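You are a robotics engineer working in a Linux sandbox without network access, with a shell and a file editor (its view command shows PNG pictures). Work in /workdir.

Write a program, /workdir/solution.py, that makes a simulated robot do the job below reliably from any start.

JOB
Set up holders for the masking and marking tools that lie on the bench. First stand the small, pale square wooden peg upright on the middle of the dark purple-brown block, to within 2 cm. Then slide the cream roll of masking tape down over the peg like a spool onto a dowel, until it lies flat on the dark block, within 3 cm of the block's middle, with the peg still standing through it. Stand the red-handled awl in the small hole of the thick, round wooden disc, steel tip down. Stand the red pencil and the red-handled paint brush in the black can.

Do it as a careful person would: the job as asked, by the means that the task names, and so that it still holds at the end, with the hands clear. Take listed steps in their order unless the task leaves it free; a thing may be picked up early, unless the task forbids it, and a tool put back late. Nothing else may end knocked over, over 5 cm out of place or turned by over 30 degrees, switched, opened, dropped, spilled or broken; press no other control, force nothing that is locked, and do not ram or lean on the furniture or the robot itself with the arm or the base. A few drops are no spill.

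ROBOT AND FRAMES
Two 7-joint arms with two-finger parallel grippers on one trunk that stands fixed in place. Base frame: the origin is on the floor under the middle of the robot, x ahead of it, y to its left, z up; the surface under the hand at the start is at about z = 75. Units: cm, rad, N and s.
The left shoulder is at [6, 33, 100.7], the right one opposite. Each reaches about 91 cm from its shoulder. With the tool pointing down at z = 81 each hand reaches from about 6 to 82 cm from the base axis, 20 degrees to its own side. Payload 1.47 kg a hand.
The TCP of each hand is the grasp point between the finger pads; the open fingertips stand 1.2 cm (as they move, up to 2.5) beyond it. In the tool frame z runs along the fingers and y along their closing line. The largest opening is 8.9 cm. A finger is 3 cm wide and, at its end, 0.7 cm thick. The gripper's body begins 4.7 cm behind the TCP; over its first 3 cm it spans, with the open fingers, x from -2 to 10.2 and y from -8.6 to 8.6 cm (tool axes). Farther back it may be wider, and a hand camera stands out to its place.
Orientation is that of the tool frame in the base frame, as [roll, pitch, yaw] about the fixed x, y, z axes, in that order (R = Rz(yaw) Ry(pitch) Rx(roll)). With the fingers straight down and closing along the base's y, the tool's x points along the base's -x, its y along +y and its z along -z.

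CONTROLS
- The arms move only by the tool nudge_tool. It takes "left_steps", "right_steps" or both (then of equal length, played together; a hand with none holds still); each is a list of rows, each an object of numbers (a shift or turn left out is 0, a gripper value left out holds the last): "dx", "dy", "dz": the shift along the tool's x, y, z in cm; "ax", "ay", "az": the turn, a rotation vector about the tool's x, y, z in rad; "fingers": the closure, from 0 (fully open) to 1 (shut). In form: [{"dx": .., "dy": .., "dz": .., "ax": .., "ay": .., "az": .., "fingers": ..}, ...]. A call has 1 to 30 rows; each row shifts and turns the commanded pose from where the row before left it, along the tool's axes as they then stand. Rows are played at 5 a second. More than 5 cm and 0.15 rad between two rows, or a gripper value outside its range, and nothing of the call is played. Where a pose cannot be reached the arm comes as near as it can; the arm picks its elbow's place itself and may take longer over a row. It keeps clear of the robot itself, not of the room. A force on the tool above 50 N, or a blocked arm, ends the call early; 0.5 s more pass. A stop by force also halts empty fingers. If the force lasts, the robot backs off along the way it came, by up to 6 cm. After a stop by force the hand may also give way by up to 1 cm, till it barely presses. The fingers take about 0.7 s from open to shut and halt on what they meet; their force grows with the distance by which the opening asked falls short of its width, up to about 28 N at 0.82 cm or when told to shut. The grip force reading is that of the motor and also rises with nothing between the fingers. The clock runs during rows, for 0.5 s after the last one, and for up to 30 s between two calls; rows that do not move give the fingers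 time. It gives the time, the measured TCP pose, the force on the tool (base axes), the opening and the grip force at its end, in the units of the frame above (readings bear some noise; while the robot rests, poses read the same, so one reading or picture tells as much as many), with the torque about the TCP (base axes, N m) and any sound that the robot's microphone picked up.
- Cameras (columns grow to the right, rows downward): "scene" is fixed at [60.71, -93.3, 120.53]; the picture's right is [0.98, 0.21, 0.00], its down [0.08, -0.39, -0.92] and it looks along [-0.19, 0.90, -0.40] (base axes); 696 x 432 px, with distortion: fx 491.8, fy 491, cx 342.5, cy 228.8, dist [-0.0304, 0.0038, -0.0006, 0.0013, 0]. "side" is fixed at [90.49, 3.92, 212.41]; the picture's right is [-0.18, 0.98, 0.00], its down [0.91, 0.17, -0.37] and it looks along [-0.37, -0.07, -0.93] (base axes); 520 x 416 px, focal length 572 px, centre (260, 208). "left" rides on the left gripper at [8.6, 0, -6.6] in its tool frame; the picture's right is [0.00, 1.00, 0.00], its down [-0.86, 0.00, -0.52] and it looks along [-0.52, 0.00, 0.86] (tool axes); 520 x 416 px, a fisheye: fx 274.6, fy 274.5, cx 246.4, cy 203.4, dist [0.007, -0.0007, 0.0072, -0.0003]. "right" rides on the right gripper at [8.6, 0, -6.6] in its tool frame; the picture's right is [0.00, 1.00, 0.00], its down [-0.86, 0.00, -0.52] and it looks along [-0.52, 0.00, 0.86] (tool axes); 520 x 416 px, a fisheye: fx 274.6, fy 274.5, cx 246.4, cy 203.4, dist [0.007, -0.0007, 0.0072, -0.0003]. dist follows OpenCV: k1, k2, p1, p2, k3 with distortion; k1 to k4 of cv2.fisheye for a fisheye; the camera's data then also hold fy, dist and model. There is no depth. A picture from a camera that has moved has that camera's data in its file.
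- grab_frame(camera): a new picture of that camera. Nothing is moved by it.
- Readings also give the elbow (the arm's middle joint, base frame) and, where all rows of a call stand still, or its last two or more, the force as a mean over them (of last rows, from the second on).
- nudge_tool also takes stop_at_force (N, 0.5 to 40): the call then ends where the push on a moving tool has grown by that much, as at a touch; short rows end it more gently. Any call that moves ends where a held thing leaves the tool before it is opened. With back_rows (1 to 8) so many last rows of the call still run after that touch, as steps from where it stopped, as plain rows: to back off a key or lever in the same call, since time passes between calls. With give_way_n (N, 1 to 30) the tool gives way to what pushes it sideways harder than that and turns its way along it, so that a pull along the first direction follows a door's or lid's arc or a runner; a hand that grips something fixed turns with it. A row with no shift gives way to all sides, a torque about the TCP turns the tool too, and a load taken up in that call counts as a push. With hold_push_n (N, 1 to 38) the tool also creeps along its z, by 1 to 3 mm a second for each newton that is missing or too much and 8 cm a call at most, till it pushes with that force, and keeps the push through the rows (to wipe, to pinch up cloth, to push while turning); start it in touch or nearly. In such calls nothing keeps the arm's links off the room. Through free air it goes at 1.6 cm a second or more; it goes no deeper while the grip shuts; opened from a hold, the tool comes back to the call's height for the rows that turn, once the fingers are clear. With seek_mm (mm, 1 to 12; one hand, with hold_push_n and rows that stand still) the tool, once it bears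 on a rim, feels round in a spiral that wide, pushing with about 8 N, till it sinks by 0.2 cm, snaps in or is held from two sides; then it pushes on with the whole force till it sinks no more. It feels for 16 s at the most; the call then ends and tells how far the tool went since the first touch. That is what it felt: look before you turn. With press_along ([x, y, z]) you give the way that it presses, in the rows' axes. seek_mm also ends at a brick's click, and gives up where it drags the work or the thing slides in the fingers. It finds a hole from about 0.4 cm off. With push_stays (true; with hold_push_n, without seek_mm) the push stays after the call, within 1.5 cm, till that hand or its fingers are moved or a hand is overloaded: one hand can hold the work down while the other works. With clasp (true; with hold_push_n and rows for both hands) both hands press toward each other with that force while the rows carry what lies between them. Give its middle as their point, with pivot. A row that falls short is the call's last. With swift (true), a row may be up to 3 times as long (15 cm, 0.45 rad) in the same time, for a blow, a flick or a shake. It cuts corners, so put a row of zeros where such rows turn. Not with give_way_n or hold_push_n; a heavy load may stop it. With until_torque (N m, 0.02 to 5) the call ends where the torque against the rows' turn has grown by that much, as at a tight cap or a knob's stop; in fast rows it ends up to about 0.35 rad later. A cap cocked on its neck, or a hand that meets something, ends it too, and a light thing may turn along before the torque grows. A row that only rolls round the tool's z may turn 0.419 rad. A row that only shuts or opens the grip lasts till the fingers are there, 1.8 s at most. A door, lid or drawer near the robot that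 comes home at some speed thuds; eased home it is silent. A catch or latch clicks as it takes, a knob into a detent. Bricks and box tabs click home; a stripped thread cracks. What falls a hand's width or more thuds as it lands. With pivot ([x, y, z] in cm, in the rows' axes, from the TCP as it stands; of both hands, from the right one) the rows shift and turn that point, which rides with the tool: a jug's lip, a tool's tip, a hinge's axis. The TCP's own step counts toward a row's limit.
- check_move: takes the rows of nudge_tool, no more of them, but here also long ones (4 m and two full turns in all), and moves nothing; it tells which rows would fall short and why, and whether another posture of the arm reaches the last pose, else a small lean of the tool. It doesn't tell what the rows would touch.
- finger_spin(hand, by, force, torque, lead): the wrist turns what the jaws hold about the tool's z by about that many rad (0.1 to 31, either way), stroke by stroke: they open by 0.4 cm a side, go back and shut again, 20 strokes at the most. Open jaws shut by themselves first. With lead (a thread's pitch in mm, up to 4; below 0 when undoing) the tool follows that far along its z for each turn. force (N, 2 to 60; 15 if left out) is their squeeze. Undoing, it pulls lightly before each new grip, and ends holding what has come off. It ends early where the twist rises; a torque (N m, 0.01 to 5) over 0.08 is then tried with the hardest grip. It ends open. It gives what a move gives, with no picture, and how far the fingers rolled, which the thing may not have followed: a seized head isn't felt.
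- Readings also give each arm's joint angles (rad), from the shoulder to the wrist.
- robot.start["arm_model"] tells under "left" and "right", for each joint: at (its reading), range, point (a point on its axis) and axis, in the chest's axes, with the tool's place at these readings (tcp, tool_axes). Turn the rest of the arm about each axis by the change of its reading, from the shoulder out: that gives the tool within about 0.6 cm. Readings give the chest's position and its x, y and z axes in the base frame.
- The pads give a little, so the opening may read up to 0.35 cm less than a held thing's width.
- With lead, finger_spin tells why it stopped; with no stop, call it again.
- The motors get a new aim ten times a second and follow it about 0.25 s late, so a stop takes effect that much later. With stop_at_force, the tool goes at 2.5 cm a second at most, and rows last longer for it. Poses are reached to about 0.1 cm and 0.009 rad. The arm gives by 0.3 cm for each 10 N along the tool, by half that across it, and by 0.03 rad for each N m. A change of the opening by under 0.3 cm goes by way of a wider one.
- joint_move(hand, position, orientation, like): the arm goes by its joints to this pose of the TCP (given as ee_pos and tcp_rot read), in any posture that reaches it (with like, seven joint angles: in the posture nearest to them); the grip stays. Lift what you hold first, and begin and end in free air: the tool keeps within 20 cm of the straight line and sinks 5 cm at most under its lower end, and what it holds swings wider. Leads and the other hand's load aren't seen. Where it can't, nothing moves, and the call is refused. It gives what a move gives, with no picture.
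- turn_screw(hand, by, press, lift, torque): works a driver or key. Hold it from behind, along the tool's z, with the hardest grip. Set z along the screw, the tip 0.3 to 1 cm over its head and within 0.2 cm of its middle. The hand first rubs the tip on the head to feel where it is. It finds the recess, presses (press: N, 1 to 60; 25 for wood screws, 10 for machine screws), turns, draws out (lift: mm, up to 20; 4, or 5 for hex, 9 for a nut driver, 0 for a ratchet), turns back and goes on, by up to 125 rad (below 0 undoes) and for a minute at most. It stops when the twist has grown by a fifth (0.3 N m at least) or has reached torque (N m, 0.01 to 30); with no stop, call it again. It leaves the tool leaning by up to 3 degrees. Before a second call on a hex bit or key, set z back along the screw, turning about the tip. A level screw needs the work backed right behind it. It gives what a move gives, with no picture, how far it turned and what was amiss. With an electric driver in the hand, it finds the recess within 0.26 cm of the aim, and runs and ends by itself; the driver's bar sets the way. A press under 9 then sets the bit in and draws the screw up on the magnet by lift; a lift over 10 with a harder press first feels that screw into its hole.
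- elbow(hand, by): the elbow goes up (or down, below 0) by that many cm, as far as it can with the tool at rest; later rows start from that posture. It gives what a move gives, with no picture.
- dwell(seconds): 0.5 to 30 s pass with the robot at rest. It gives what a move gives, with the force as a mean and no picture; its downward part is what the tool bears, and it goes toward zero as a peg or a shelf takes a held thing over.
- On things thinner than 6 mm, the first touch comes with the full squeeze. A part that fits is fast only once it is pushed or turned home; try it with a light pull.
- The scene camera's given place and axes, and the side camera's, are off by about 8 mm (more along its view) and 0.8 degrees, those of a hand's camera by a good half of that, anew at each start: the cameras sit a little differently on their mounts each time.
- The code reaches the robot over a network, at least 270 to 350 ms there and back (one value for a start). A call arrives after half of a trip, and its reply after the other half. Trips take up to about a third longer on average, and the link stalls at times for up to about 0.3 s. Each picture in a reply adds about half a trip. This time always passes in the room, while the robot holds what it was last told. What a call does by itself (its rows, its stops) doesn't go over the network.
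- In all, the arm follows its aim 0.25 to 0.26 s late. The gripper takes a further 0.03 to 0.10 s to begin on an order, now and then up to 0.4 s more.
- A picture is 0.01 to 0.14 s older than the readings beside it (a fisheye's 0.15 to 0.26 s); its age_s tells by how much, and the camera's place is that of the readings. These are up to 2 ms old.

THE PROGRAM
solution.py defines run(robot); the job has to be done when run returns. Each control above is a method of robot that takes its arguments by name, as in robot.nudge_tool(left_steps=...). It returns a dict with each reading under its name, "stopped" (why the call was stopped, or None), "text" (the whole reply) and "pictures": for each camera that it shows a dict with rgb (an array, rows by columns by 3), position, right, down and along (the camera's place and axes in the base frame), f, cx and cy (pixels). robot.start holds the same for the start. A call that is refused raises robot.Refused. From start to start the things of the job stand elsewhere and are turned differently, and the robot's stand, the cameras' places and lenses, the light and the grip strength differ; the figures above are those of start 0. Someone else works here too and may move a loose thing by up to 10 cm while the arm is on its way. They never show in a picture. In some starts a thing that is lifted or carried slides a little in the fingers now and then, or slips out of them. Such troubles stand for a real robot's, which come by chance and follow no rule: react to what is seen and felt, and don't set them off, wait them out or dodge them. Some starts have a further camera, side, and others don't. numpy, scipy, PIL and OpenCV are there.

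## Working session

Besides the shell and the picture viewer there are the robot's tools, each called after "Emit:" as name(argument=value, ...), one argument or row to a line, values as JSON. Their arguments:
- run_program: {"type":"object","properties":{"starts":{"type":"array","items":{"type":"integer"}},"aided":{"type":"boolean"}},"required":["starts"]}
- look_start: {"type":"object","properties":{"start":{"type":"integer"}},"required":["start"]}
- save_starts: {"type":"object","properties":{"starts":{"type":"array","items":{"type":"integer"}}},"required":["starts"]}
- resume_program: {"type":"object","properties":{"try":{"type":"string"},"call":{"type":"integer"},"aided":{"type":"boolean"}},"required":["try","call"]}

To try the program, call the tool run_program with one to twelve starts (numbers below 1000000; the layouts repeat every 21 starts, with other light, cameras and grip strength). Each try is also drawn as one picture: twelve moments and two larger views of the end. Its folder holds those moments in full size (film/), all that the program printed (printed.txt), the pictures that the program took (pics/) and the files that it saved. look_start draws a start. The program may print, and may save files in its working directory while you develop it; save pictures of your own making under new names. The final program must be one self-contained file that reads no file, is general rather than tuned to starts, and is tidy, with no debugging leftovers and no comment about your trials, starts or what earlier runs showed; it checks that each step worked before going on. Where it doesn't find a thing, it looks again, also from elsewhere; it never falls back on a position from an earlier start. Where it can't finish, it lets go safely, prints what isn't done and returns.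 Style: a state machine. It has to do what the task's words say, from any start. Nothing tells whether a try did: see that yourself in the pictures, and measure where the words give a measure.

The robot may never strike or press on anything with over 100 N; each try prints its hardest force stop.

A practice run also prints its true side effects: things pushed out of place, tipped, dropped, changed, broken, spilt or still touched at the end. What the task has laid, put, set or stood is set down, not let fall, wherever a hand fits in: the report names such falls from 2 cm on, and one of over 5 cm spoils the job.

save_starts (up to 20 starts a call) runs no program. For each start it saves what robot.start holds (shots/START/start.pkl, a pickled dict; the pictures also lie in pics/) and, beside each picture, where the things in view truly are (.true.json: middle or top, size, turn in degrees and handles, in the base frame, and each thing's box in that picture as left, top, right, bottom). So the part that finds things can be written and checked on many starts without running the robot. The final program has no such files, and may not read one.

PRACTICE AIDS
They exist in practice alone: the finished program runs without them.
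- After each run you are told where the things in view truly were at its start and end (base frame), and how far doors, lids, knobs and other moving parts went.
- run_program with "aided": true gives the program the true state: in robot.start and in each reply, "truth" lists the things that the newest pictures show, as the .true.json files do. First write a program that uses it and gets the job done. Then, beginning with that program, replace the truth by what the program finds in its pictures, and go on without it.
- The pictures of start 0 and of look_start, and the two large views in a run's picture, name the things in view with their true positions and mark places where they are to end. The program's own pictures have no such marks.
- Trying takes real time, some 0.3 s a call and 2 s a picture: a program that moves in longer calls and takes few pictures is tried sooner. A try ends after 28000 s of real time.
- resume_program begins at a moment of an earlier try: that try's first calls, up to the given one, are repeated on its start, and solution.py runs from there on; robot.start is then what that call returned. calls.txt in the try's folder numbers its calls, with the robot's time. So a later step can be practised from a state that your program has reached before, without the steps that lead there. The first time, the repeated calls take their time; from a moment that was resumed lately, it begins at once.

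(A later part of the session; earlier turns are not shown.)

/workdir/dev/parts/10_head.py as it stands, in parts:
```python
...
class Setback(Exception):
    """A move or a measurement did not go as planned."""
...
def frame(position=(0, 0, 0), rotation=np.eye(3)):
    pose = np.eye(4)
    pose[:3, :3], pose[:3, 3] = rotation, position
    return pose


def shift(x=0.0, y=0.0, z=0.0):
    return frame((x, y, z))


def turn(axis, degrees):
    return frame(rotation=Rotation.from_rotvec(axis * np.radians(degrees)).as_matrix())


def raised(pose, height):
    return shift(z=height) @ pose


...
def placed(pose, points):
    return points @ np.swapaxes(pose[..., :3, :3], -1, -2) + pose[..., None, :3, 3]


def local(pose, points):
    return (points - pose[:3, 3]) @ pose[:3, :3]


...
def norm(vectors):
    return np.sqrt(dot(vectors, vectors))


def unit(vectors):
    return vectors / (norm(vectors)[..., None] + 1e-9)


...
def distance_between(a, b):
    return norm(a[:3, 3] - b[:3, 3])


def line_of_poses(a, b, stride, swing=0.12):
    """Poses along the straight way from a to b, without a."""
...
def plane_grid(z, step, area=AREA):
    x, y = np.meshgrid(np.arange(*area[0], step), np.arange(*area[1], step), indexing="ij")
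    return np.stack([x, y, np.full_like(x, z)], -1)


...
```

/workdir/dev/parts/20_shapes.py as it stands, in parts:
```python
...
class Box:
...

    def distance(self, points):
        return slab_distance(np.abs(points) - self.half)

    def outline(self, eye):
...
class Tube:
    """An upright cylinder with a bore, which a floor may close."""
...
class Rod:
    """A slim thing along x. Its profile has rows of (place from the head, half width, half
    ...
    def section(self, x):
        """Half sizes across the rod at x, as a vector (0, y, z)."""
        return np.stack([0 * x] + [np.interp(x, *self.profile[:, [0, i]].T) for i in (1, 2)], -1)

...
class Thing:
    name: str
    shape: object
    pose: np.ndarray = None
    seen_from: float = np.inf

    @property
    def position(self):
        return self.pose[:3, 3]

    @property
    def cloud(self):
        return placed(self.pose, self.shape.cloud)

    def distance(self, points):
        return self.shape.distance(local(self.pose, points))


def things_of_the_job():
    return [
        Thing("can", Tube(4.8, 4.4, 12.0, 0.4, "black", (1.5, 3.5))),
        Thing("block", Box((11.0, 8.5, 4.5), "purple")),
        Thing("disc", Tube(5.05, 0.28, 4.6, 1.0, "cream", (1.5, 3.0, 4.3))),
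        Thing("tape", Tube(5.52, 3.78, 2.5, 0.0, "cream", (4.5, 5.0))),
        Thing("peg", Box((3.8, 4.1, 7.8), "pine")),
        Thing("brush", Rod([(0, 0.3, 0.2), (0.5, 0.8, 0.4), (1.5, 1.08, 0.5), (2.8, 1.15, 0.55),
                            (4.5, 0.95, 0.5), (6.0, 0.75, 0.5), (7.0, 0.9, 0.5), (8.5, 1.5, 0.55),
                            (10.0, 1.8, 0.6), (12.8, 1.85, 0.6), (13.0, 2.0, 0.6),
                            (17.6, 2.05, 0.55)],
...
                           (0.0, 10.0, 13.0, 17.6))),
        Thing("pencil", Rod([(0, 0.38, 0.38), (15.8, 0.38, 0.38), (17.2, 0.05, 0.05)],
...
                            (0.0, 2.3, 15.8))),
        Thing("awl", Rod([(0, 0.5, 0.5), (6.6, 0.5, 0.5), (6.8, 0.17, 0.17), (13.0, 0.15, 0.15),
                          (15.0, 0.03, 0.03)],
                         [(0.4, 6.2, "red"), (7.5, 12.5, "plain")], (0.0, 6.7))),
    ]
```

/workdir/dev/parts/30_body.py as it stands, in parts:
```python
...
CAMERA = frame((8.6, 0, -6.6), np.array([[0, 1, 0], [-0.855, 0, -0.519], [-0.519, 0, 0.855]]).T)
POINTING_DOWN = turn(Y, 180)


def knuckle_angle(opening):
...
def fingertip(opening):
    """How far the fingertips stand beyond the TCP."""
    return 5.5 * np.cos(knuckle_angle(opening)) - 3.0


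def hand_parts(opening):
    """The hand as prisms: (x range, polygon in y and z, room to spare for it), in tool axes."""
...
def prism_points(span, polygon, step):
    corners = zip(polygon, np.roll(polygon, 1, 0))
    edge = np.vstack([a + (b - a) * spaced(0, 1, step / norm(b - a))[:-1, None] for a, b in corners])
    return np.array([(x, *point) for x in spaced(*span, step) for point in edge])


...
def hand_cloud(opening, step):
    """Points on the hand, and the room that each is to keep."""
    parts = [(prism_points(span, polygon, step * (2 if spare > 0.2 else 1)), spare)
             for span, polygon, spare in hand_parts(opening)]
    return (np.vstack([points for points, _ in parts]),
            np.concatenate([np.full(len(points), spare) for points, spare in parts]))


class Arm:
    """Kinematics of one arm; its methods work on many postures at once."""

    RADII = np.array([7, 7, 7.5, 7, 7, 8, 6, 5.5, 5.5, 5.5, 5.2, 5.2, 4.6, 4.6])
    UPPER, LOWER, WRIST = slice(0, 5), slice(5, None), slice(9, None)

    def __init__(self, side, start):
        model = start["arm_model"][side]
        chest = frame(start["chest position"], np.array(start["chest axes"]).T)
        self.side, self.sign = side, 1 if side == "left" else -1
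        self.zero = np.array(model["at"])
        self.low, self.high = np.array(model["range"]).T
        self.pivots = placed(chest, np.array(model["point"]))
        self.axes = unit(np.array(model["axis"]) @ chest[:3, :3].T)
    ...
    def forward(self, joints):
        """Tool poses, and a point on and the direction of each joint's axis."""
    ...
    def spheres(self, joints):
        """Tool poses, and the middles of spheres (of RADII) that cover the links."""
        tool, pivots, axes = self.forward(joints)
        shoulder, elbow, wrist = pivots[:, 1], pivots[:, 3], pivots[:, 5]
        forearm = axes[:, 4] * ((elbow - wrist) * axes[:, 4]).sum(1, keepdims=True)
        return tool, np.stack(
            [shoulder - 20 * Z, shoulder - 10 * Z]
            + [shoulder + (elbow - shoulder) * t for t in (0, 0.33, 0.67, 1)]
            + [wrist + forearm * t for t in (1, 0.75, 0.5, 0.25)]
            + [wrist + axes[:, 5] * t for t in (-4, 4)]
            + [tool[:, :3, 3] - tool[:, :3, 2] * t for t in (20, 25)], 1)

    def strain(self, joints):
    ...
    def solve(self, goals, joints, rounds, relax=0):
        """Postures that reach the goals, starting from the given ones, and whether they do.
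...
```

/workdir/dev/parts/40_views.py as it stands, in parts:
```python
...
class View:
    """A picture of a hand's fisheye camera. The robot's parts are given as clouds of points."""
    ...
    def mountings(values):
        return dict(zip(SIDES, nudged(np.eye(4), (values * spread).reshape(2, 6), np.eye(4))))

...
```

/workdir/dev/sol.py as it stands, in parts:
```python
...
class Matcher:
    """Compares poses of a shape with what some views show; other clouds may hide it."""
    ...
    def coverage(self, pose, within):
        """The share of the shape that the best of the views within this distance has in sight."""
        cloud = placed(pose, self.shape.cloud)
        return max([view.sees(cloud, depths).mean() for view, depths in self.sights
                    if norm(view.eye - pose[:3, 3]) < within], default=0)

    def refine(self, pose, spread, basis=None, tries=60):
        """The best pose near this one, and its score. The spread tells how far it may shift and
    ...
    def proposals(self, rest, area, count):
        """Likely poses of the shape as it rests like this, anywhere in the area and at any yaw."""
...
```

```bash
cd /workdir/dev; python3 - <<'E'
def sub(p,a,b):
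    s=open(p).read(); assert a in s,(p,a); open(p,'w').write(s.replace(a,b))
h='parts/20_shapes.py'
sub(h,'''    name: str
    shape: object
    pose: np.ndarray = None
    seen_from: float = np.inf
''','''    name: str
    shape: object
    sure: float  # the score from which a match counts as this thing
    pose: np.ndarray = None
''')
s=open(h).read(); i=s.index("def things_of_the_job")
s=s[:i]+'''def things_of_the_job():
    brush = Rod([(0, 0.3, 0.2), (0.5, 0.8, 0.4), (1.5, 1.08, 0.5), (2.8, 1.15, 0.55),
                 (4.5, 0.95, 0.5), (6.0, 0.75, 0.5), (7.0, 0.9, 0.5), (8.5, 1.5, 0.55),
                 (10.0, 1.8, 0.6), (12.8, 1.85, 0.6), (13.0, 2.0, 0.6), (17.6, 2.05, 0.55)],
                [(1.2, 9.3, "red"), (10.6, 12.4, "steel"), (13.5, 17.0, "grey")],
                (0.0, 10.0, 13.0, 17.6))
    pencil = Rod([(0, 0.38, 0.38), (15.8, 0.38, 0.38), (17.2, 0.05, 0.05)],
                 [(1.3, 2.0, "steel"), (2.8, 15.3, "red"), (16.1, 16.5, "pine")], (0.0, 2.3, 15.8))
    awl = Rod([(0, 0.5, 0.5), (6.6, 0.5, 0.5), (6.8, 0.17, 0.17), (13.0, 0.15, 0.15),
               (15.0, 0.03, 0.03)], [(0.4, 6.2, "red"), (7.5, 12.5, "plain")], (0.0, 6.7))
    return [Thing("can", Tube(4.8, 4.4, 12.0, 0.4, "black", (1.5, 3.5)), 0.45),
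            Thing("block", Box((11.0, 8.5, 4.5), "purple"), 0.4),
            Thing("disc", Tube(5.05, 0.28, 4.6, 1.0, "cream", (1.5, 3.0, 4.3)), 0.58),
            Thing("tape", Tube(5.52, 3.78, 2.5, 0.0, "cream", (4.5, 5.0)), 0.52),
            Thing("peg", Box((3.8, 4.1, 7.8), "pine"), 0.4),
            Thing("brush", brush, 0.5), Thing("pencil", pencil, 0.52), Thing("awl", awl, 0.52)]
'''
s=s.replace('''    def distance(self, points):
        return self.shape.distance(local(self.pose, points))
''','''    @property
    def top(self):
        return self.cloud[:, 2].max()

    @property
    def bottom(self):
        return self.cloud[:, 2].min()

    def distance(self, points):
        return self.shape.distance(local(self.pose, points))
''')
open(h,'w').write(s)
h='parts/30_body.py'
sub(h,'''    RADII = np.array([7, 7, 7.5, 7, 7, 8, 6, 5.5, 5.5, 5.5, 5.2, 5.2, 4.6, 4.6])
    UPPER, LOWER, WRIST = slice(0, 5), slice(5, None), slice(9, None)
''','''    RADII = np.array([7, 7, 7.5, 7, 7, 8, 6, 5.5, 5.5, 5.5, 5.2, 5.2, 4.6, 4.6, 6, 8, 4.5, 3.5])
    UPPER_ARM, FOREARM, LINKS, HAND = slice(0, 5), slice(5, 14), slice(0, 14), slice(14, None)
    ON_TOOL = np.array([(0, 0, -25), (0, 0, -20), (0, 0, -15), (0, 0, -7), (0, 0, 0), (9, 0, -8.4)])
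''')
sub(h,'''        return tool, np.stack(
            [shoulder - 20 * Z, shoulder - 10 * Z]
            + [shoulder + (elbow - shoulder) * t for t in (0, 0.33, 0.67, 1)]
            + [wrist + forearm * t for t in (1, 0.75, 0.5, 0.25)]
            + [wrist + axes[:, 5] * t for t in (-4, 4)]
            + [tool[:, :3, 3] - tool[:, :3, 2] * t for t in (20, 25)], 1)
''','''        links = ([shoulder - 20 * Z, shoulder - 10 * Z]
                 + [shoulder + (elbow - shoulder) * t for t in (0, 0.33, 0.67, 1)]
                 + [wrist + forearm * t for t in (1, 0.75, 0.5, 0.25)]
                 + [wrist + axes[:, 5] * t for t in (-4, 4)])
        return tool, np.hstack([np.stack(links, 1), placed(tool, self.ON_TOOL)])
''')
sub(h,"that cover the links.","that cover the arm.")
s=open(h).read()
s+='''

class Body:
    """The robot: its latest readings, its cameras and its plain moves."""

    def __init__(self, robot):
        self.robot, self.reading = robot, robot.start
        self.arms = {side: Arm(side, robot.start) for side in SIDES}
        self.mountings = dict.fromkeys(SIDES, np.eye(4))

    def tool(self, side):
        rotation = Rotation.from_euler("xyz", self.reading[f"{side}_tcp_rot"]).as_matrix()
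        return frame(self.reading[f"{side}_ee_pos"], rotation)

    def joints(self, side):
        return np.array(self.reading[f"{side}_joint angles"])

    def opening(self, side):
        return float(np.clip(self.reading[f"{side}_grip_width"], 0, FULL_OPENING))

    def look(self, side):
        parts = []
        for hand, arm in self.arms.items():
            parts += [placed(self.tool(hand), prism_points(span, polygon, 1.5))
                      for span, polygon, _ in hand_parts(self.opening(hand))]
            middles = arm.spheres(self.joints(hand)[None])[1][0]
            parts += [middle + radius * BALL
                      for middle, radius in zip(middles[Arm.LINKS], Arm.RADII)]
        picture = self.robot.grab_frame(camera=side)["pictures"][side]
        return View(picture, side, self.mountings[side], parts)

    def command(self, control, **arguments):
        """Run a control; returns why it stopped early, if it did."""
        try:
            self.reading = control(**arguments)
        except self.robot.Refused as refusal:
            raise Setback(f"a move was refused: {refusal}") from refusal
        return self.reading["stopped"]

    def set_opening(self, side, opening):
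        row = {"fingers": float(np.clip(1 - opening / FULL_OPENING, 0, 1))}
        self.command(self.robot.nudge_tool, **{f"{side}_steps": [row]})

    def swing(self, side, joints):
        """Go to a posture in the joints' space."""
        goal = self.arms[side].forward(joints[None])[0][0]
        stopped = self.command(self.robot.joint_move, hand=side, position=goal[:3, 3].tolist(),
                               orientation=Rotation.from_matrix(goal[:3, :3]).as_euler("xyz").tolist(),
                               like=joints.tolist())
        if stopped or distance_between(self.tool(side), goal) > 2:
            raise Setback(f"the {side} arm did not arrive: {stopped}")

    def glide(self, side, goals, stride=1.5, touch=None):
        """Go straight from pose to pose. With a touch force, tells whether a touch ended it."""
        poses = [self.tool(side)]
        for goal in goals:
            poses += line_of_poses(poses[-1], goal, stride)
        rows = []
        for before, after in zip(poses, poses[1:]):
            step = inv(before) @ after
            values = np.r_[step[:3, 3], Rotation.from_matrix(step[:3, :3]).as_rotvec()]
            rows.append(dict(zip(("dx", "dy", "dz", "ax", "ay", "az"), values.tolist())))
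        guard = {"stop_at_force": touch} if touch else {}
        for first in range(0, len(rows), 30):
            stopped = self.command(self.robot.nudge_tool, **guard,
                                   **{f"{side}_steps": rows[first:first + 30]})
            if stopped and touch and "force" in stopped:
                return True
            if stopped:
                raise Setback(f"the {side} hand was stopped: {stopped}")
        if distance_between(self.tool(side), poses[-1]) > 1:
            raise Setback(f"the {side} hand fell short")
        return False
'''
s=s.replace("POINTING_DOWN = turn(Y, 180)\n","POINTING_DOWN = turn(Y, 180)\nBALL = unit(np.array([way for way in product((-1.0, 0.0, 1.0), repeat=3) if any(way)]))\n")
open(h,'w').write(s)
E
cat > parts/60_bench.py <<'E'
# ----------------------------------------------------------------------------------- the bench

# How far a pose may shift and turn when it is fitted anew.
RESTING = np.array([0.3, 0.3, 0.005, 0.0005, 0.0005, 0.06])
LOOSE = np.array([0.5, 0.5, 0.5, 0.1, 0.1, 0.1])
GRIPPED = np.array([0.5, 0.1, 0.4, 0.05, 0.15, 0.04])


def resting(shape, level, attitude=np.eye(4)):
    """The pose of a shape that rests on a level surface above the origin."""
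    return raised(attitude, level - placed(attitude, shape.cloud)[:, 2].min())


def around(point, reach):
    return tuple((middle - reach, middle + reach) for middle in point[:2])


class Bench:
    """What is known of the bench: the things of the job and the clutter around them."""

    def __init__(self):
        self.things = things_of_the_job()
        self.cells = plane_grid(BENCH, 1.0)
        self.flat = np.zeros(self.cells.shape[:2], bool)
        self.set_clutter(np.full(self.flat.shape, 22.0))

    def __getitem__(self, name):
        return next(thing for thing in self.things if thing.name == name)

    def others(self, *left_out):
        return [thing for thing in self.things if thing.pose is not None and thing not in left_out]

    def set_clutter(self, heights):
        solid = (np.arange(40) < heights[..., None] + 0.5) & (heights[..., None] > 0)
        self.clutter = ndimage.distance_transform_edt(~solid) - 0.5

    def map_clutter(self, heights):
        """Take from a height map all that stands on the bench but the things of the job."""
        known = ~np.isnan(heights)
        self.flat = ndimage.binary_erosion(ndimage.binary_closing(known, iterations=2), iterations=3)
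        clouds = np.vstack([thing.cloud for thing in self.others()])
        apart = cdist(self.cells.reshape(-1, 3)[:, :2], clouds[:, :2]).min(1).reshape(known.shape)
        for thing in self.others():
            if not isinstance(thing.shape, Rod):
                apart[norm(self.cells[..., :2] - thing.position[:2]) < 3] = 0
        heights = np.where(known & (apart > 1.3), heights, 0)
        labels, count = ndimage.label(heights > 1.2)
        index = np.arange(count + 1)
        real = ((ndimage.sum(labels > 0, labels, index) >= 12)
                & (ndimage.maximum(apart, labels, index) > 3.5))
        heights = np.where(real[labels], heights, 0)
        heights = np.where(known, heights, ndimage.maximum_filter(heights, 7))
        self.set_clutter(np.where(~known & (self.cells[..., 0] > 77), 22.0, heights))

    def clearance(self, points, *left_out):
        """How far the points are from the clutter, the robot's mast and the things."""
        cells = np.moveaxis(points - self.cells[0, 0], -1, 0)
        room = ndimage.map_coordinates(self.clutter, cells, order=1, mode="nearest")
        room = np.minimum(room, norm(points[..., :2]) - 7)
        for thing in self.others(*left_out):
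            near = norm(points - thing.position) < 19
            room[near] = np.minimum(room[near], thing.distance(points[near]))
        return room

    def matcher(self, thing, views, *see_through):
        return Matcher(thing.shape, views,
                       [other.cloud for other in self.others(thing, *see_through)])

    def search(self, thing, views, rests, area, spread=RESTING):
        """Look for a thing in an area. If it is there, take its pose and return True."""
        matcher = self.matcher(thing, views)
        best = thing.sure
        for rest in rests:
            for proposal, twin in product(matcher.proposals(rest, area, 3), thing.shape.look_alikes):
                pose, score = matcher.refine(proposal @ twin, spread)
                cloud = placed(pose, thing.shape.cloud)
                if score > best and all(other.distance(cloud).min() > -0.35
                                        for other in self.others(thing)):
                    thing.pose, best = pose, score
        return best > thing.sure

    def search_anyhow(self, thing, views, area):
        """Look for a thing that may have fallen over or come to lie on something."""
        attitudes = [np.eye(4)] + ([turn(Y, 90)] if thing.name == "peg" else [])
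        rests = [resting(thing.shape, BENCH + level, attitude)
                 for level in (0, 4.5, 2.3) for attitude in attitudes]
        return (self.search(thing, views, rests, area)
                or self.search(thing, views, rests, area, 1.5 * LOOSE))

    def follow(self, thing, views):
        """Fit a thing at rest to new views, also if it was moved. Tells whether it is there."""
        pose, score = self.matcher(thing, views).refine(thing.pose, RESTING)
        if score > thing.sure and distance_between(pose, thing.pose) < 0.5:
            thing.pose = pose
            return True
        rest = shift(*-thing.position[:2]) @ thing.pose
        return self.search(thing, views, [rest], around(thing.position, 22))

    def glance_over(self, views, *left_out):
        """Notice if things that are in good sight have been moved."""
        for thing in self.others(*left_out):
            matcher = self.matcher(thing, views)
            if (thing.bottom < BENCH + 0.3 and matcher.coverage(thing.pose, 45) > 0.7
                    and matcher.score(thing.pose[None])[0] < 0.8 * thing.sure):
                self.follow(thing, views)
E
cat > parts/70_planner.py <<'E'
# ------------------------------------------------------------------------------------ planning

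def other_side(side):
    return SIDES[side == "left"]


def sphere_gaps(a, a_radii, b, b_radii):
    """For each row of spheres a, the least gap to the spheres b."""
    return (norm(a[..., :, None, :] - b[..., None, :, :]) - a_radii[:, None] - b_radii).min((-1, -2))


def along_ways(ways, count):
    """Poses along ways (rows of poses that differ little in their turn), with count to a leg."""
    part = np.linspace(0, 1, count, endpoint=False)[:, None, None]
    legs = ways[:, :-1, None] * (1 - part) + ways[:, 1:, None] * part
    return np.hstack([legs.reshape(len(ways), -1, 4, 4), ways[:, -1:]])


@dataclass
class Load:
    """A thing in a hand; the grip is its pose in the tool's frame."""
    side: str
    thing: Thing
    grip: np.ndarray

    @property
    def cloud(self):
        return placed(self.grip, self.thing.shape.cloud)


@dataclass
class Options:
    """Postures that begin some of the ways asked for, and what each of them costs."""
    index: np.ndarray
    joints: np.ndarray
    costs: np.ndarray

    def cheapest_from(self, joints):
        best = np.argmin(self.costs + TRAVEL * norm(self.joints - joints))
        return self.index[best], self.joints[best]


TRAVEL = 0.35  # the cost of a radian of joint travel


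class Planner:
    def __init__(self, body, bench):
        self.body, self.bench = body, bench

    def hand_room(self, ways, opening, load, holder=None):
        """How much room the hand and its load have along each way; below 0 they would hit."""
        points, spare = hand_cloud(round(opening, 1), 0.7)
        rooms = []
        for way in along_ways(ways, 3):
            hand, carried = placed(way[-4::3], points), placed(way[:-1], load.cloud)
            rooms.append(min((self.bench.clearance(hand, load.thing) - spare).min(),
                             self.bench.clearance(carried, load.thing, holder).min() + 0.1)
                         if (hand[..., 2] - 1.5 * spare).min() > BENCH - 0.15 else -1)
        return np.array(rooms)

    def arm_room(self, side, spheres):
        """How much room the arm has from the bench, from what stands there and from itself."""
        forearm, radii = spheres[:, Arm.FOREARM], Arm.RADII
        room = np.minimum(self.bench.clearance(forearm, *self.carried_by(side)),
                          forearm[..., 2] - BENCH)
        return np.minimum((room - radii[Arm.FOREARM]).min(1),
                          sphere_gaps(spheres[:, Arm.HAND], radii[Arm.HAND],
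                                      spheres[:, Arm.UPPER_ARM], radii[Arm.UPPER_ARM]))

    def carried_by(self, side):
        load = self.body.load
        return [load.thing] if load and load.side == side else []

    def room(self, side, joints):
        """How much room an arm with all that it holds has in each posture, as things stand."""
        tool, spheres = self.body.arms[side].spheres(joints)
        other = self.body.arms[other_side(side)]
        others = other.spheres(self.body.joints(other.side)[None])[1][0]
        points = placed(tool, hand_cloud(round(self.body.opening(side), 1), 1.5)[0])
        rooms = [self.arm_room(side, spheres), sphere_gaps(spheres, Arm.RADII, others, Arm.RADII)]
        if self.carried_by(side):
            carried = placed(tool, self.body.load.cloud[::3])
            points = np.hstack([points, carried])
            rooms.append(sphere_gaps(carried, np.zeros(1), others, Arm.RADII))
        rooms += [self.bench.clearance(points, *self.carried_by(side)).min(1),
                  points[..., 2].min(1) - BENCH]
        return np.min(rooms, 0)

    def options(self, side, ways, costs):
        """The postures from which the arm can follow the ways, which are rows of tool poses."""
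        arm = self.body.arms[side]
        wrists = ways[:, -1, :3, 3] - 24.7 * ways[:, -1, :3, 2]
        costs = np.where(norm(wrists - arm.pivots[1]) < 72, costs, np.inf)
        chosen = np.argsort(costs)[:min(60, np.isfinite(costs).sum())]
        if not len(chosen):
            return None
        seeds = arm.seeds(ways[chosen, 0], self.body.joints(side))
        index = np.repeat(chosen, seeds.shape[1])
        first, fine = arm.solve(ways[index, 0], seeds.reshape(-1, 7), 26, 18)
        joints, strain = first, 0
        for goals in np.moveaxis(ways[index], 1, 0):
            further, reached = arm.solve(goals, joints, 6)
            room = self.arm_room(side, arm.spheres(further)[1])
            fine &= reached & (room > 1) & (np.abs(further - joints).max(1) < 0.9)
            strain = np.maximum(strain, arm.strain(further) + norm(further - joints)
                                + 2 * np.exp(-np.maximum(room, 0) / 3))
            joints = further
        return Options(index[fine], first[fine], (costs[index] + strain)[fine]) if fine.any() else None

    def route(self, side, goal):
        """Postures that lead the arm to the goal through free air. A load is kept low and over
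        the bench if that can be done."""
        arm, start = self.body.arms[side], self.body.joints(side)
        ends = np.array([start, goal])
        margin = min(3.0, self.room(side, ends).min() - 0.3)
        places = arm.forward(ends)[0][:, :3, 3]

        def free(joints, leeway):
            place = arm.forward(joints)[0][:, :3, 3]
            low = np.minimum(places.min(0), (36, 99, 999)) - leeway * np.array([0.3, 1, 1])
            within = ((place > low) & (place < places.max(0) + leeway)).all(1)
            return within & (self.room(side, joints) > margin)

        for leeway in (12, 22, 50) if self.carried_by(side) else (25, 50):
            blend, noise = RANDOM.random((600, 1)), RANDOM.normal(size=(600, 7))
            nodes = start + blend * (goal - start) + noise * RANDOM.random((600, 1)) * leeway / 35
            nodes = np.clip(nodes, arm.low + 0.35, arm.high - 0.35)
            nodes = np.vstack([ends, nodes[free(nodes, leeway)][:120]])
            lengths, checked = cdist(nodes, nodes) + 0.3, set()
            while len(checked) < 150:
                costs, before = dijkstra(lengths, indices=1, return_predecessors=True)
                if np.isinf(costs[0]):
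                    break
                path = [0]
                while path[-1] != 1:
                    path.append(before[path[-1]])
                for i, j in set(zip(path, path[1:])) - checked:
                    checked.add((i, j))
                    between = np.linspace(nodes[i], nodes[j], int(lengths[i, j] / 0.06))
                    if not free(between, leeway).all():
                        lengths[i, j] = lengths[j, i] = np.inf
                if np.isfinite(lengths[path[:-1], path[1:]]).all():
                    return nodes[path]
        raise Setback(f"the {side} arm finds no free way")

    def go(self, side, goal):
        route = self.route(side, goal)
        for before, after in zip(route, route[1:]):
            for joints in np.linspace(before, after, int(np.abs(after - before).max() / 1.2) + 2)[1:]:
                self.body.swing(side, joints)

    def go_to_any(self, side, poses, costs):
        """Go to the cheapest of the tool poses that the arm can take."""
        options = self.options(side, poses[:, None], costs)
        if options:
            options.costs += np.where(self.room(side, options.joints) > 3, 0, np.inf)
        if not options or np.isinf(options.costs).all():
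            raise Setback(f"the {side} arm finds no free posture")
        self.go(side, options.cheapest_from(self.body.joints(side))[1])

    def park(self, side):
        sign = self.body.arms[side].sign
        if sign * self.body.tool(side)[1, 3] < 50 or self.body.tool(side)[2, 3] < 103:
            poses = np.array([shift(30, 53 * sign, 108) @ turn(Z, yaw) @ POINTING_DOWN
                              for yaw in range(0, 360, 30)])
            self.go_to_any(side, poses, np.zeros(len(poses)))

    def aim_camera(self, side, focus, wish, *subjects):
        """Bring a hand's camera to where it has a free sight of a point of these things. The
        wish gives a cost for each direction from the point to the camera."""
        poses, eyes = [], []
        for azimuth, elevation, distance in product(range(0, 360, 20), (25, 40, 55, 75), (27, 34)):
            bearing = frame(focus) @ turn(Z, azimuth) @ turn(Y, -elevation) @ shift(distance)
            for roll in (0, 60, -60, 130, -130):
                camera = bearing @ turn(Y, -90) @ turn(Z, 90 + roll) @ turn(X, -15)
                poses.append(camera @ inv(CAMERA))
                eyes.append(camera[:3, 3])
        poses, eyes = np.array(poses), np.array(eyes)
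        sights = focus + (eyes - focus)[:, None] * np.linspace(0.25, 1, 12)[:, None]
        other = self.body.arms[other_side(side)]
        others = other.spheres(self.body.joints(other.side)[None])[1][0]
        hands = placed(poses, Arm.ON_TOOL)
        free = ((self.bench.clearance(sights, *subjects).min(1) > 1.5)
                & (sphere_gaps(sights, np.zeros(1), others, Arm.RADII) > 0)
                & (sphere_gaps(hands, Arm.RADII[-6:], others, Arm.RADII) > 5)
                & (np.minimum(self.bench.clearance(hands), hands[..., 2] - BENCH)
                   > Arm.RADII[-6:] + 2).all(1))
        reach = norm(hands[:, 0] - self.body.arms[side].pivots[1])
        costs = (wish(unit(eyes - focus)) + norm(eyes - focus) / 10 + np.abs(reach - 45) / 25
                 + poses[:, 2, 2])
        self.go_to_any(side, poses, np.where(free, costs, np.inf))
E
cat > parts/80_steps.py <<'E'
# ------------------------------------------------------------------------ holds and the steps

@dataclass
class Hold:
    """A way to grip a thing: tool poses in its frame that differ only by its symmetry."""
    tools: np.ndarray
    width: float
    opening: float
    cost: float


def peg_holds():
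    for (quarter, width), pitch, depth, gap in product(((0, 4.1), (90, 3.8)), (0, 25, -25, 50, -50),
                                                       (0, 1.2), (3.2, 1.6)):
        tool = turn(Z, quarter) @ shift(z=1.9) @ POINTING_DOWN @ turn(Y, pitch) @ shift(z=-depth)
        tools = [turn(X, flip) @ turn(Z, yaw) @ tool for flip, yaw in product((0, 180), repeat=2)]
        yield Hold(np.array(tools), width, width + gap, abs(pitch) / 25 + depth + 2 / gap)


def tape_holds(shape):
    """The wall is pinched with a corner of the fingers, and the hand leans along the wall so
    that it passes beside the peg."""
    depth = 1.6
    for lean, sense in product((55, 48), (1, -1)):
        behind, ahead = depth * np.tan(np.radians(lean)) ** np.array([1, -1])
        inner = np.sqrt(shape.bore ** 2 - ((behind + ahead) / 2) ** 2)
        width = shape.radius - inner
        corner = shift(inner + width / 2, sense * (behind - ahead) / 2, shape.top - depth)
        tool = (corner @ turn(Z, -90 * sense) @ POINTING_DOWN @ turn(Y, lean)
                @ shift(1.5, 0, -fingertip(width)))
        tools = [turn(Z, yaw) @ tool for yaw in range(0, 360, 15)]
        yield Hold(np.array(tools), width, width + 2.0, (55 - lean) / 7)


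def rod_holds(shape, places):
    """The fingertips reach nearly as deep as the rod's underside, at these places from its head."""
    for place, pitch, flip, gap in product(places, (0, 12, 25), (0, 180), (1.8, 1.0)):
        x = place - shape.length / 2
        width, thickness = 2 * shape.section(np.linspace(x - 1.5, x + 1.5, 7)).max(0)[1:]
        low = 0.1 - thickness / 2 + 1.5 * np.sin(np.radians(pitch))
        tool = (shift(x - np.sign(pitch), 0, low) @ POINTING_DOWN @ turn(Y, -pitch)
                @ turn(Z, flip) @ shift(z=-fingertip(width)))
        yield Hold(tool[None], width, width + gap,
                   pitch / 6 + flip / 90 + 1.5 / gap + abs(place - places[0]) / 2)


class Step:
    """Put a thing in its place on a holder.

    holds()         the ways to grip the thing for this
    targets(grip)   for a thing so gripped, rows of (pose just over the holder, final pose, cost)
    achieved()      whether the thing is in its place, by the poses last seen
    """

    leeway = 2.0  # how much wider the fingers open to let go
    aim = 0.25  # how exactly the thing is to hang over its place

    def __init__(self, words, thing, holder):
        self.words, self.thing, self.holder = words, thing, holder
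        self.guide = holder

    @property
    def foot(self):
        return placed(self.thing.pose, self.thing.shape.length / 2 * X[None])[0]

    def offset(self):
        return norm((self.thing.position - self.holder.position)[:2])

    def sits_flat(self):
        return abs(self.thing.pose[2, 2]) > 0.985 and abs(self.thing.bottom - self.holder.top) < 0.8

    def guesses(self):
        """Poses in which the thing may have come to rest after it was let go."""
        return self.thing.pose[None]


class StandPeg(Step):
    def holds(self):
        return peg_holds()

    def targets(self, grip):
        upright = turn(X, 180 * (inv(grip)[2, 2] > 0))
        goal = resting(self.thing.shape, self.holder.top, upright)
        for yaw in range(0, 360, 15):
            pose = shift(*self.holder.position[:2]) @ turn(Z, yaw) @ goal
            yield raised(pose, 2), pose, 0

    def achieved(self):
        return self.sits_flat() and self.offset() < 1.8


class ThreadTape(Step):
    leeway, aim = 0.75, 0.1

    def __init__(self, words, thing, holder, peg):
        super().__init__(words, thing, holder)
        self.guide = peg

    def holds(self):
        return tape_holds(self.thing.shape)

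    def targets(self, grip):
        """A face of the peg is to be towards the inner finger. On the way down the roll moves
        over a little more, to make room for the finger's links."""
        tool, peg = inv(grip), self.guide
        sense = np.sign(np.cross(tool[:3, 3], tool[:3, 2])[2])
        pinch = tool[:3, 3] + 1.5 * tool[:3, 2]
        facing = turn(Z, -np.degrees(np.arctan2(pinch[1], pinch[0])))
        yaw = np.degrees(np.arctan2(peg.pose[1, 0], peg.pose[0, 0]))
        for face, skew in product(range(0, 360, 90), (12, 0, 24)):
            centre = shift(*peg.position[:2]) @ turn(Z, yaw + face + sense * skew)
            yield (centre @ shift(0.4, -0.1 * sense) @ resting(self.thing.shape, peg.top + 1, facing),
                   centre @ shift(0.72, -0.33 * sense)
                   @ resting(self.thing.shape, self.holder.top, facing), abs(skew - 12) / 20)

    def achieved(self):
        threaded = norm((self.thing.position - self.guide.position)[:2]) < 2
        return self.sits_flat() and self.offset() < 2.8 and threaded


class StandAwl(Step):
    leeway, aim = 1.6, 0.06

    def holds(self):
        return rod_holds(self.thing.shape, (2.7, 1.7, 4.2))

    def targets(self, grip):
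        disc = self.holder
        for yaw in range(0, 360, 15):
            upright = shift(*disc.position[:2]) @ turn(Z, yaw) @ turn(Y, 90)
            yield (resting(self.thing.shape, disc.top + 0.7, upright),
                   resting(self.thing.shape, disc.bottom + disc.shape.floor, upright), 0)

    def achieved(self):
        return (self.thing.pose[2, 0] < -0.94 and self.foot[2] < self.holder.top - 1.2
                and norm((self.foot - self.holder.position)[:2]) < 0.8)


class StandInCan(Step):
    leeway = 1.6

    def holds(self):
        return rod_holds(self.thing.shape, (2.5, 1.6))

    def targets(self, grip):
        """The rod already leans away from the hand, so that it tips only a little when let go."""
        shape, can = self.thing.shape, self.holder
        floor = can.bottom + can.shape.floor
        for yaw, (lean, forth), aside in product(range(0, 360, 20),
                                                 ((18, 1.5), (8, 0), (0, -2.2), (0, 2.2)),
                                                 (0, -1.4, 1.4)):
            attitude = turn(Y, 90 - lean) @ shift(-shape.length / 2)
            goal = (shift(*can.position[:2]) @ turn(Z, yaw) @ shift(forth, aside)
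                    @ resting(shape, floor, attitude))
            room = can.distance(placed(raised(goal, 1), shape.cloud)).min()
            if room > 0.5:
                yield raised(goal, can.top + 1.5 - floor), goal, (18 - lean) / 12 + 1 / room

    def guesses(self):
        shape, can = self.thing.shape, self.holder
        floor = can.bottom + can.shape.floor + 0.3
        poses = [self.thing.pose]
        for yaw, lean, aside in product(range(0, 360, 8), (12, 20, 27, 33), (-2, -1, 0, 1, 2)):
            forth = (can.top - floor) * np.tan(np.radians(lean)) - np.sqrt(15 - aside ** 2)
            poses.append(shift(*can.position[:2], floor) @ turn(Z, yaw) @ shift(forth, aside)
                         @ turn(Y, 90 - lean) @ shift(-shape.length / 2))
        return np.array(poses)

    def achieved(self):
        return (self.thing.pose[2, 0] < -0.7 and self.foot[2] < self.holder.bottom + 3
                and norm((self.foot - self.holder.position)[:2]) < self.holder.shape.radius + 0.5)


class SetAside(Step):
    """Lay a thing that is in the way, or hard to get at, on a free part of the bench."""

    def __init__(self, thing, bench):
        super().__init__(f"set the {thing.name} aside", thing, None)
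        self.bench = bench
        shape, cells = thing.shape, bench.cells[::4, ::4][bench.flat[::4, ::4]]
        cells = cells[(np.abs(cells[:, 0] - 46) < 16) & (np.abs(cells[:, 1]) < 46)]
        poses = np.array([shift(*cell[:2]) @ turn(Z, yaw) @ resting(shape, BENCH)
                          for cell in cells for yaw in range(0, 360, 45)])
        clouds = placed(poses, shape.cloud[::4])
        rows, columns = np.moveaxis(np.rint(clouds - bench.cells[0, 0]).astype(int), -1, 0)[:2]
        room = bench.clearance(clouds, thing).min(1) * bench.flat[rows, columns].all(1)
        costs = 20 / np.clip(room, 0.1, 10) + norm(poses[:, :3, 3] - thing.position) / 15
        self.places = [(raised(poses[i], 2), poses[i], costs[i]) for i in np.argsort(costs)[:24]]

    def holds(self):
        shape = self.thing.shape
        if isinstance(shape, Rod):
            return rod_holds(shape, (4.5, 2.5, 6.5, 9, 12))
        return peg_holds() if isinstance(shape, Box) else tape_holds(shape)

    def targets(self, grip):
        return self.places

    def achieved(self):
        return True
E
```

```text
(no output)
```

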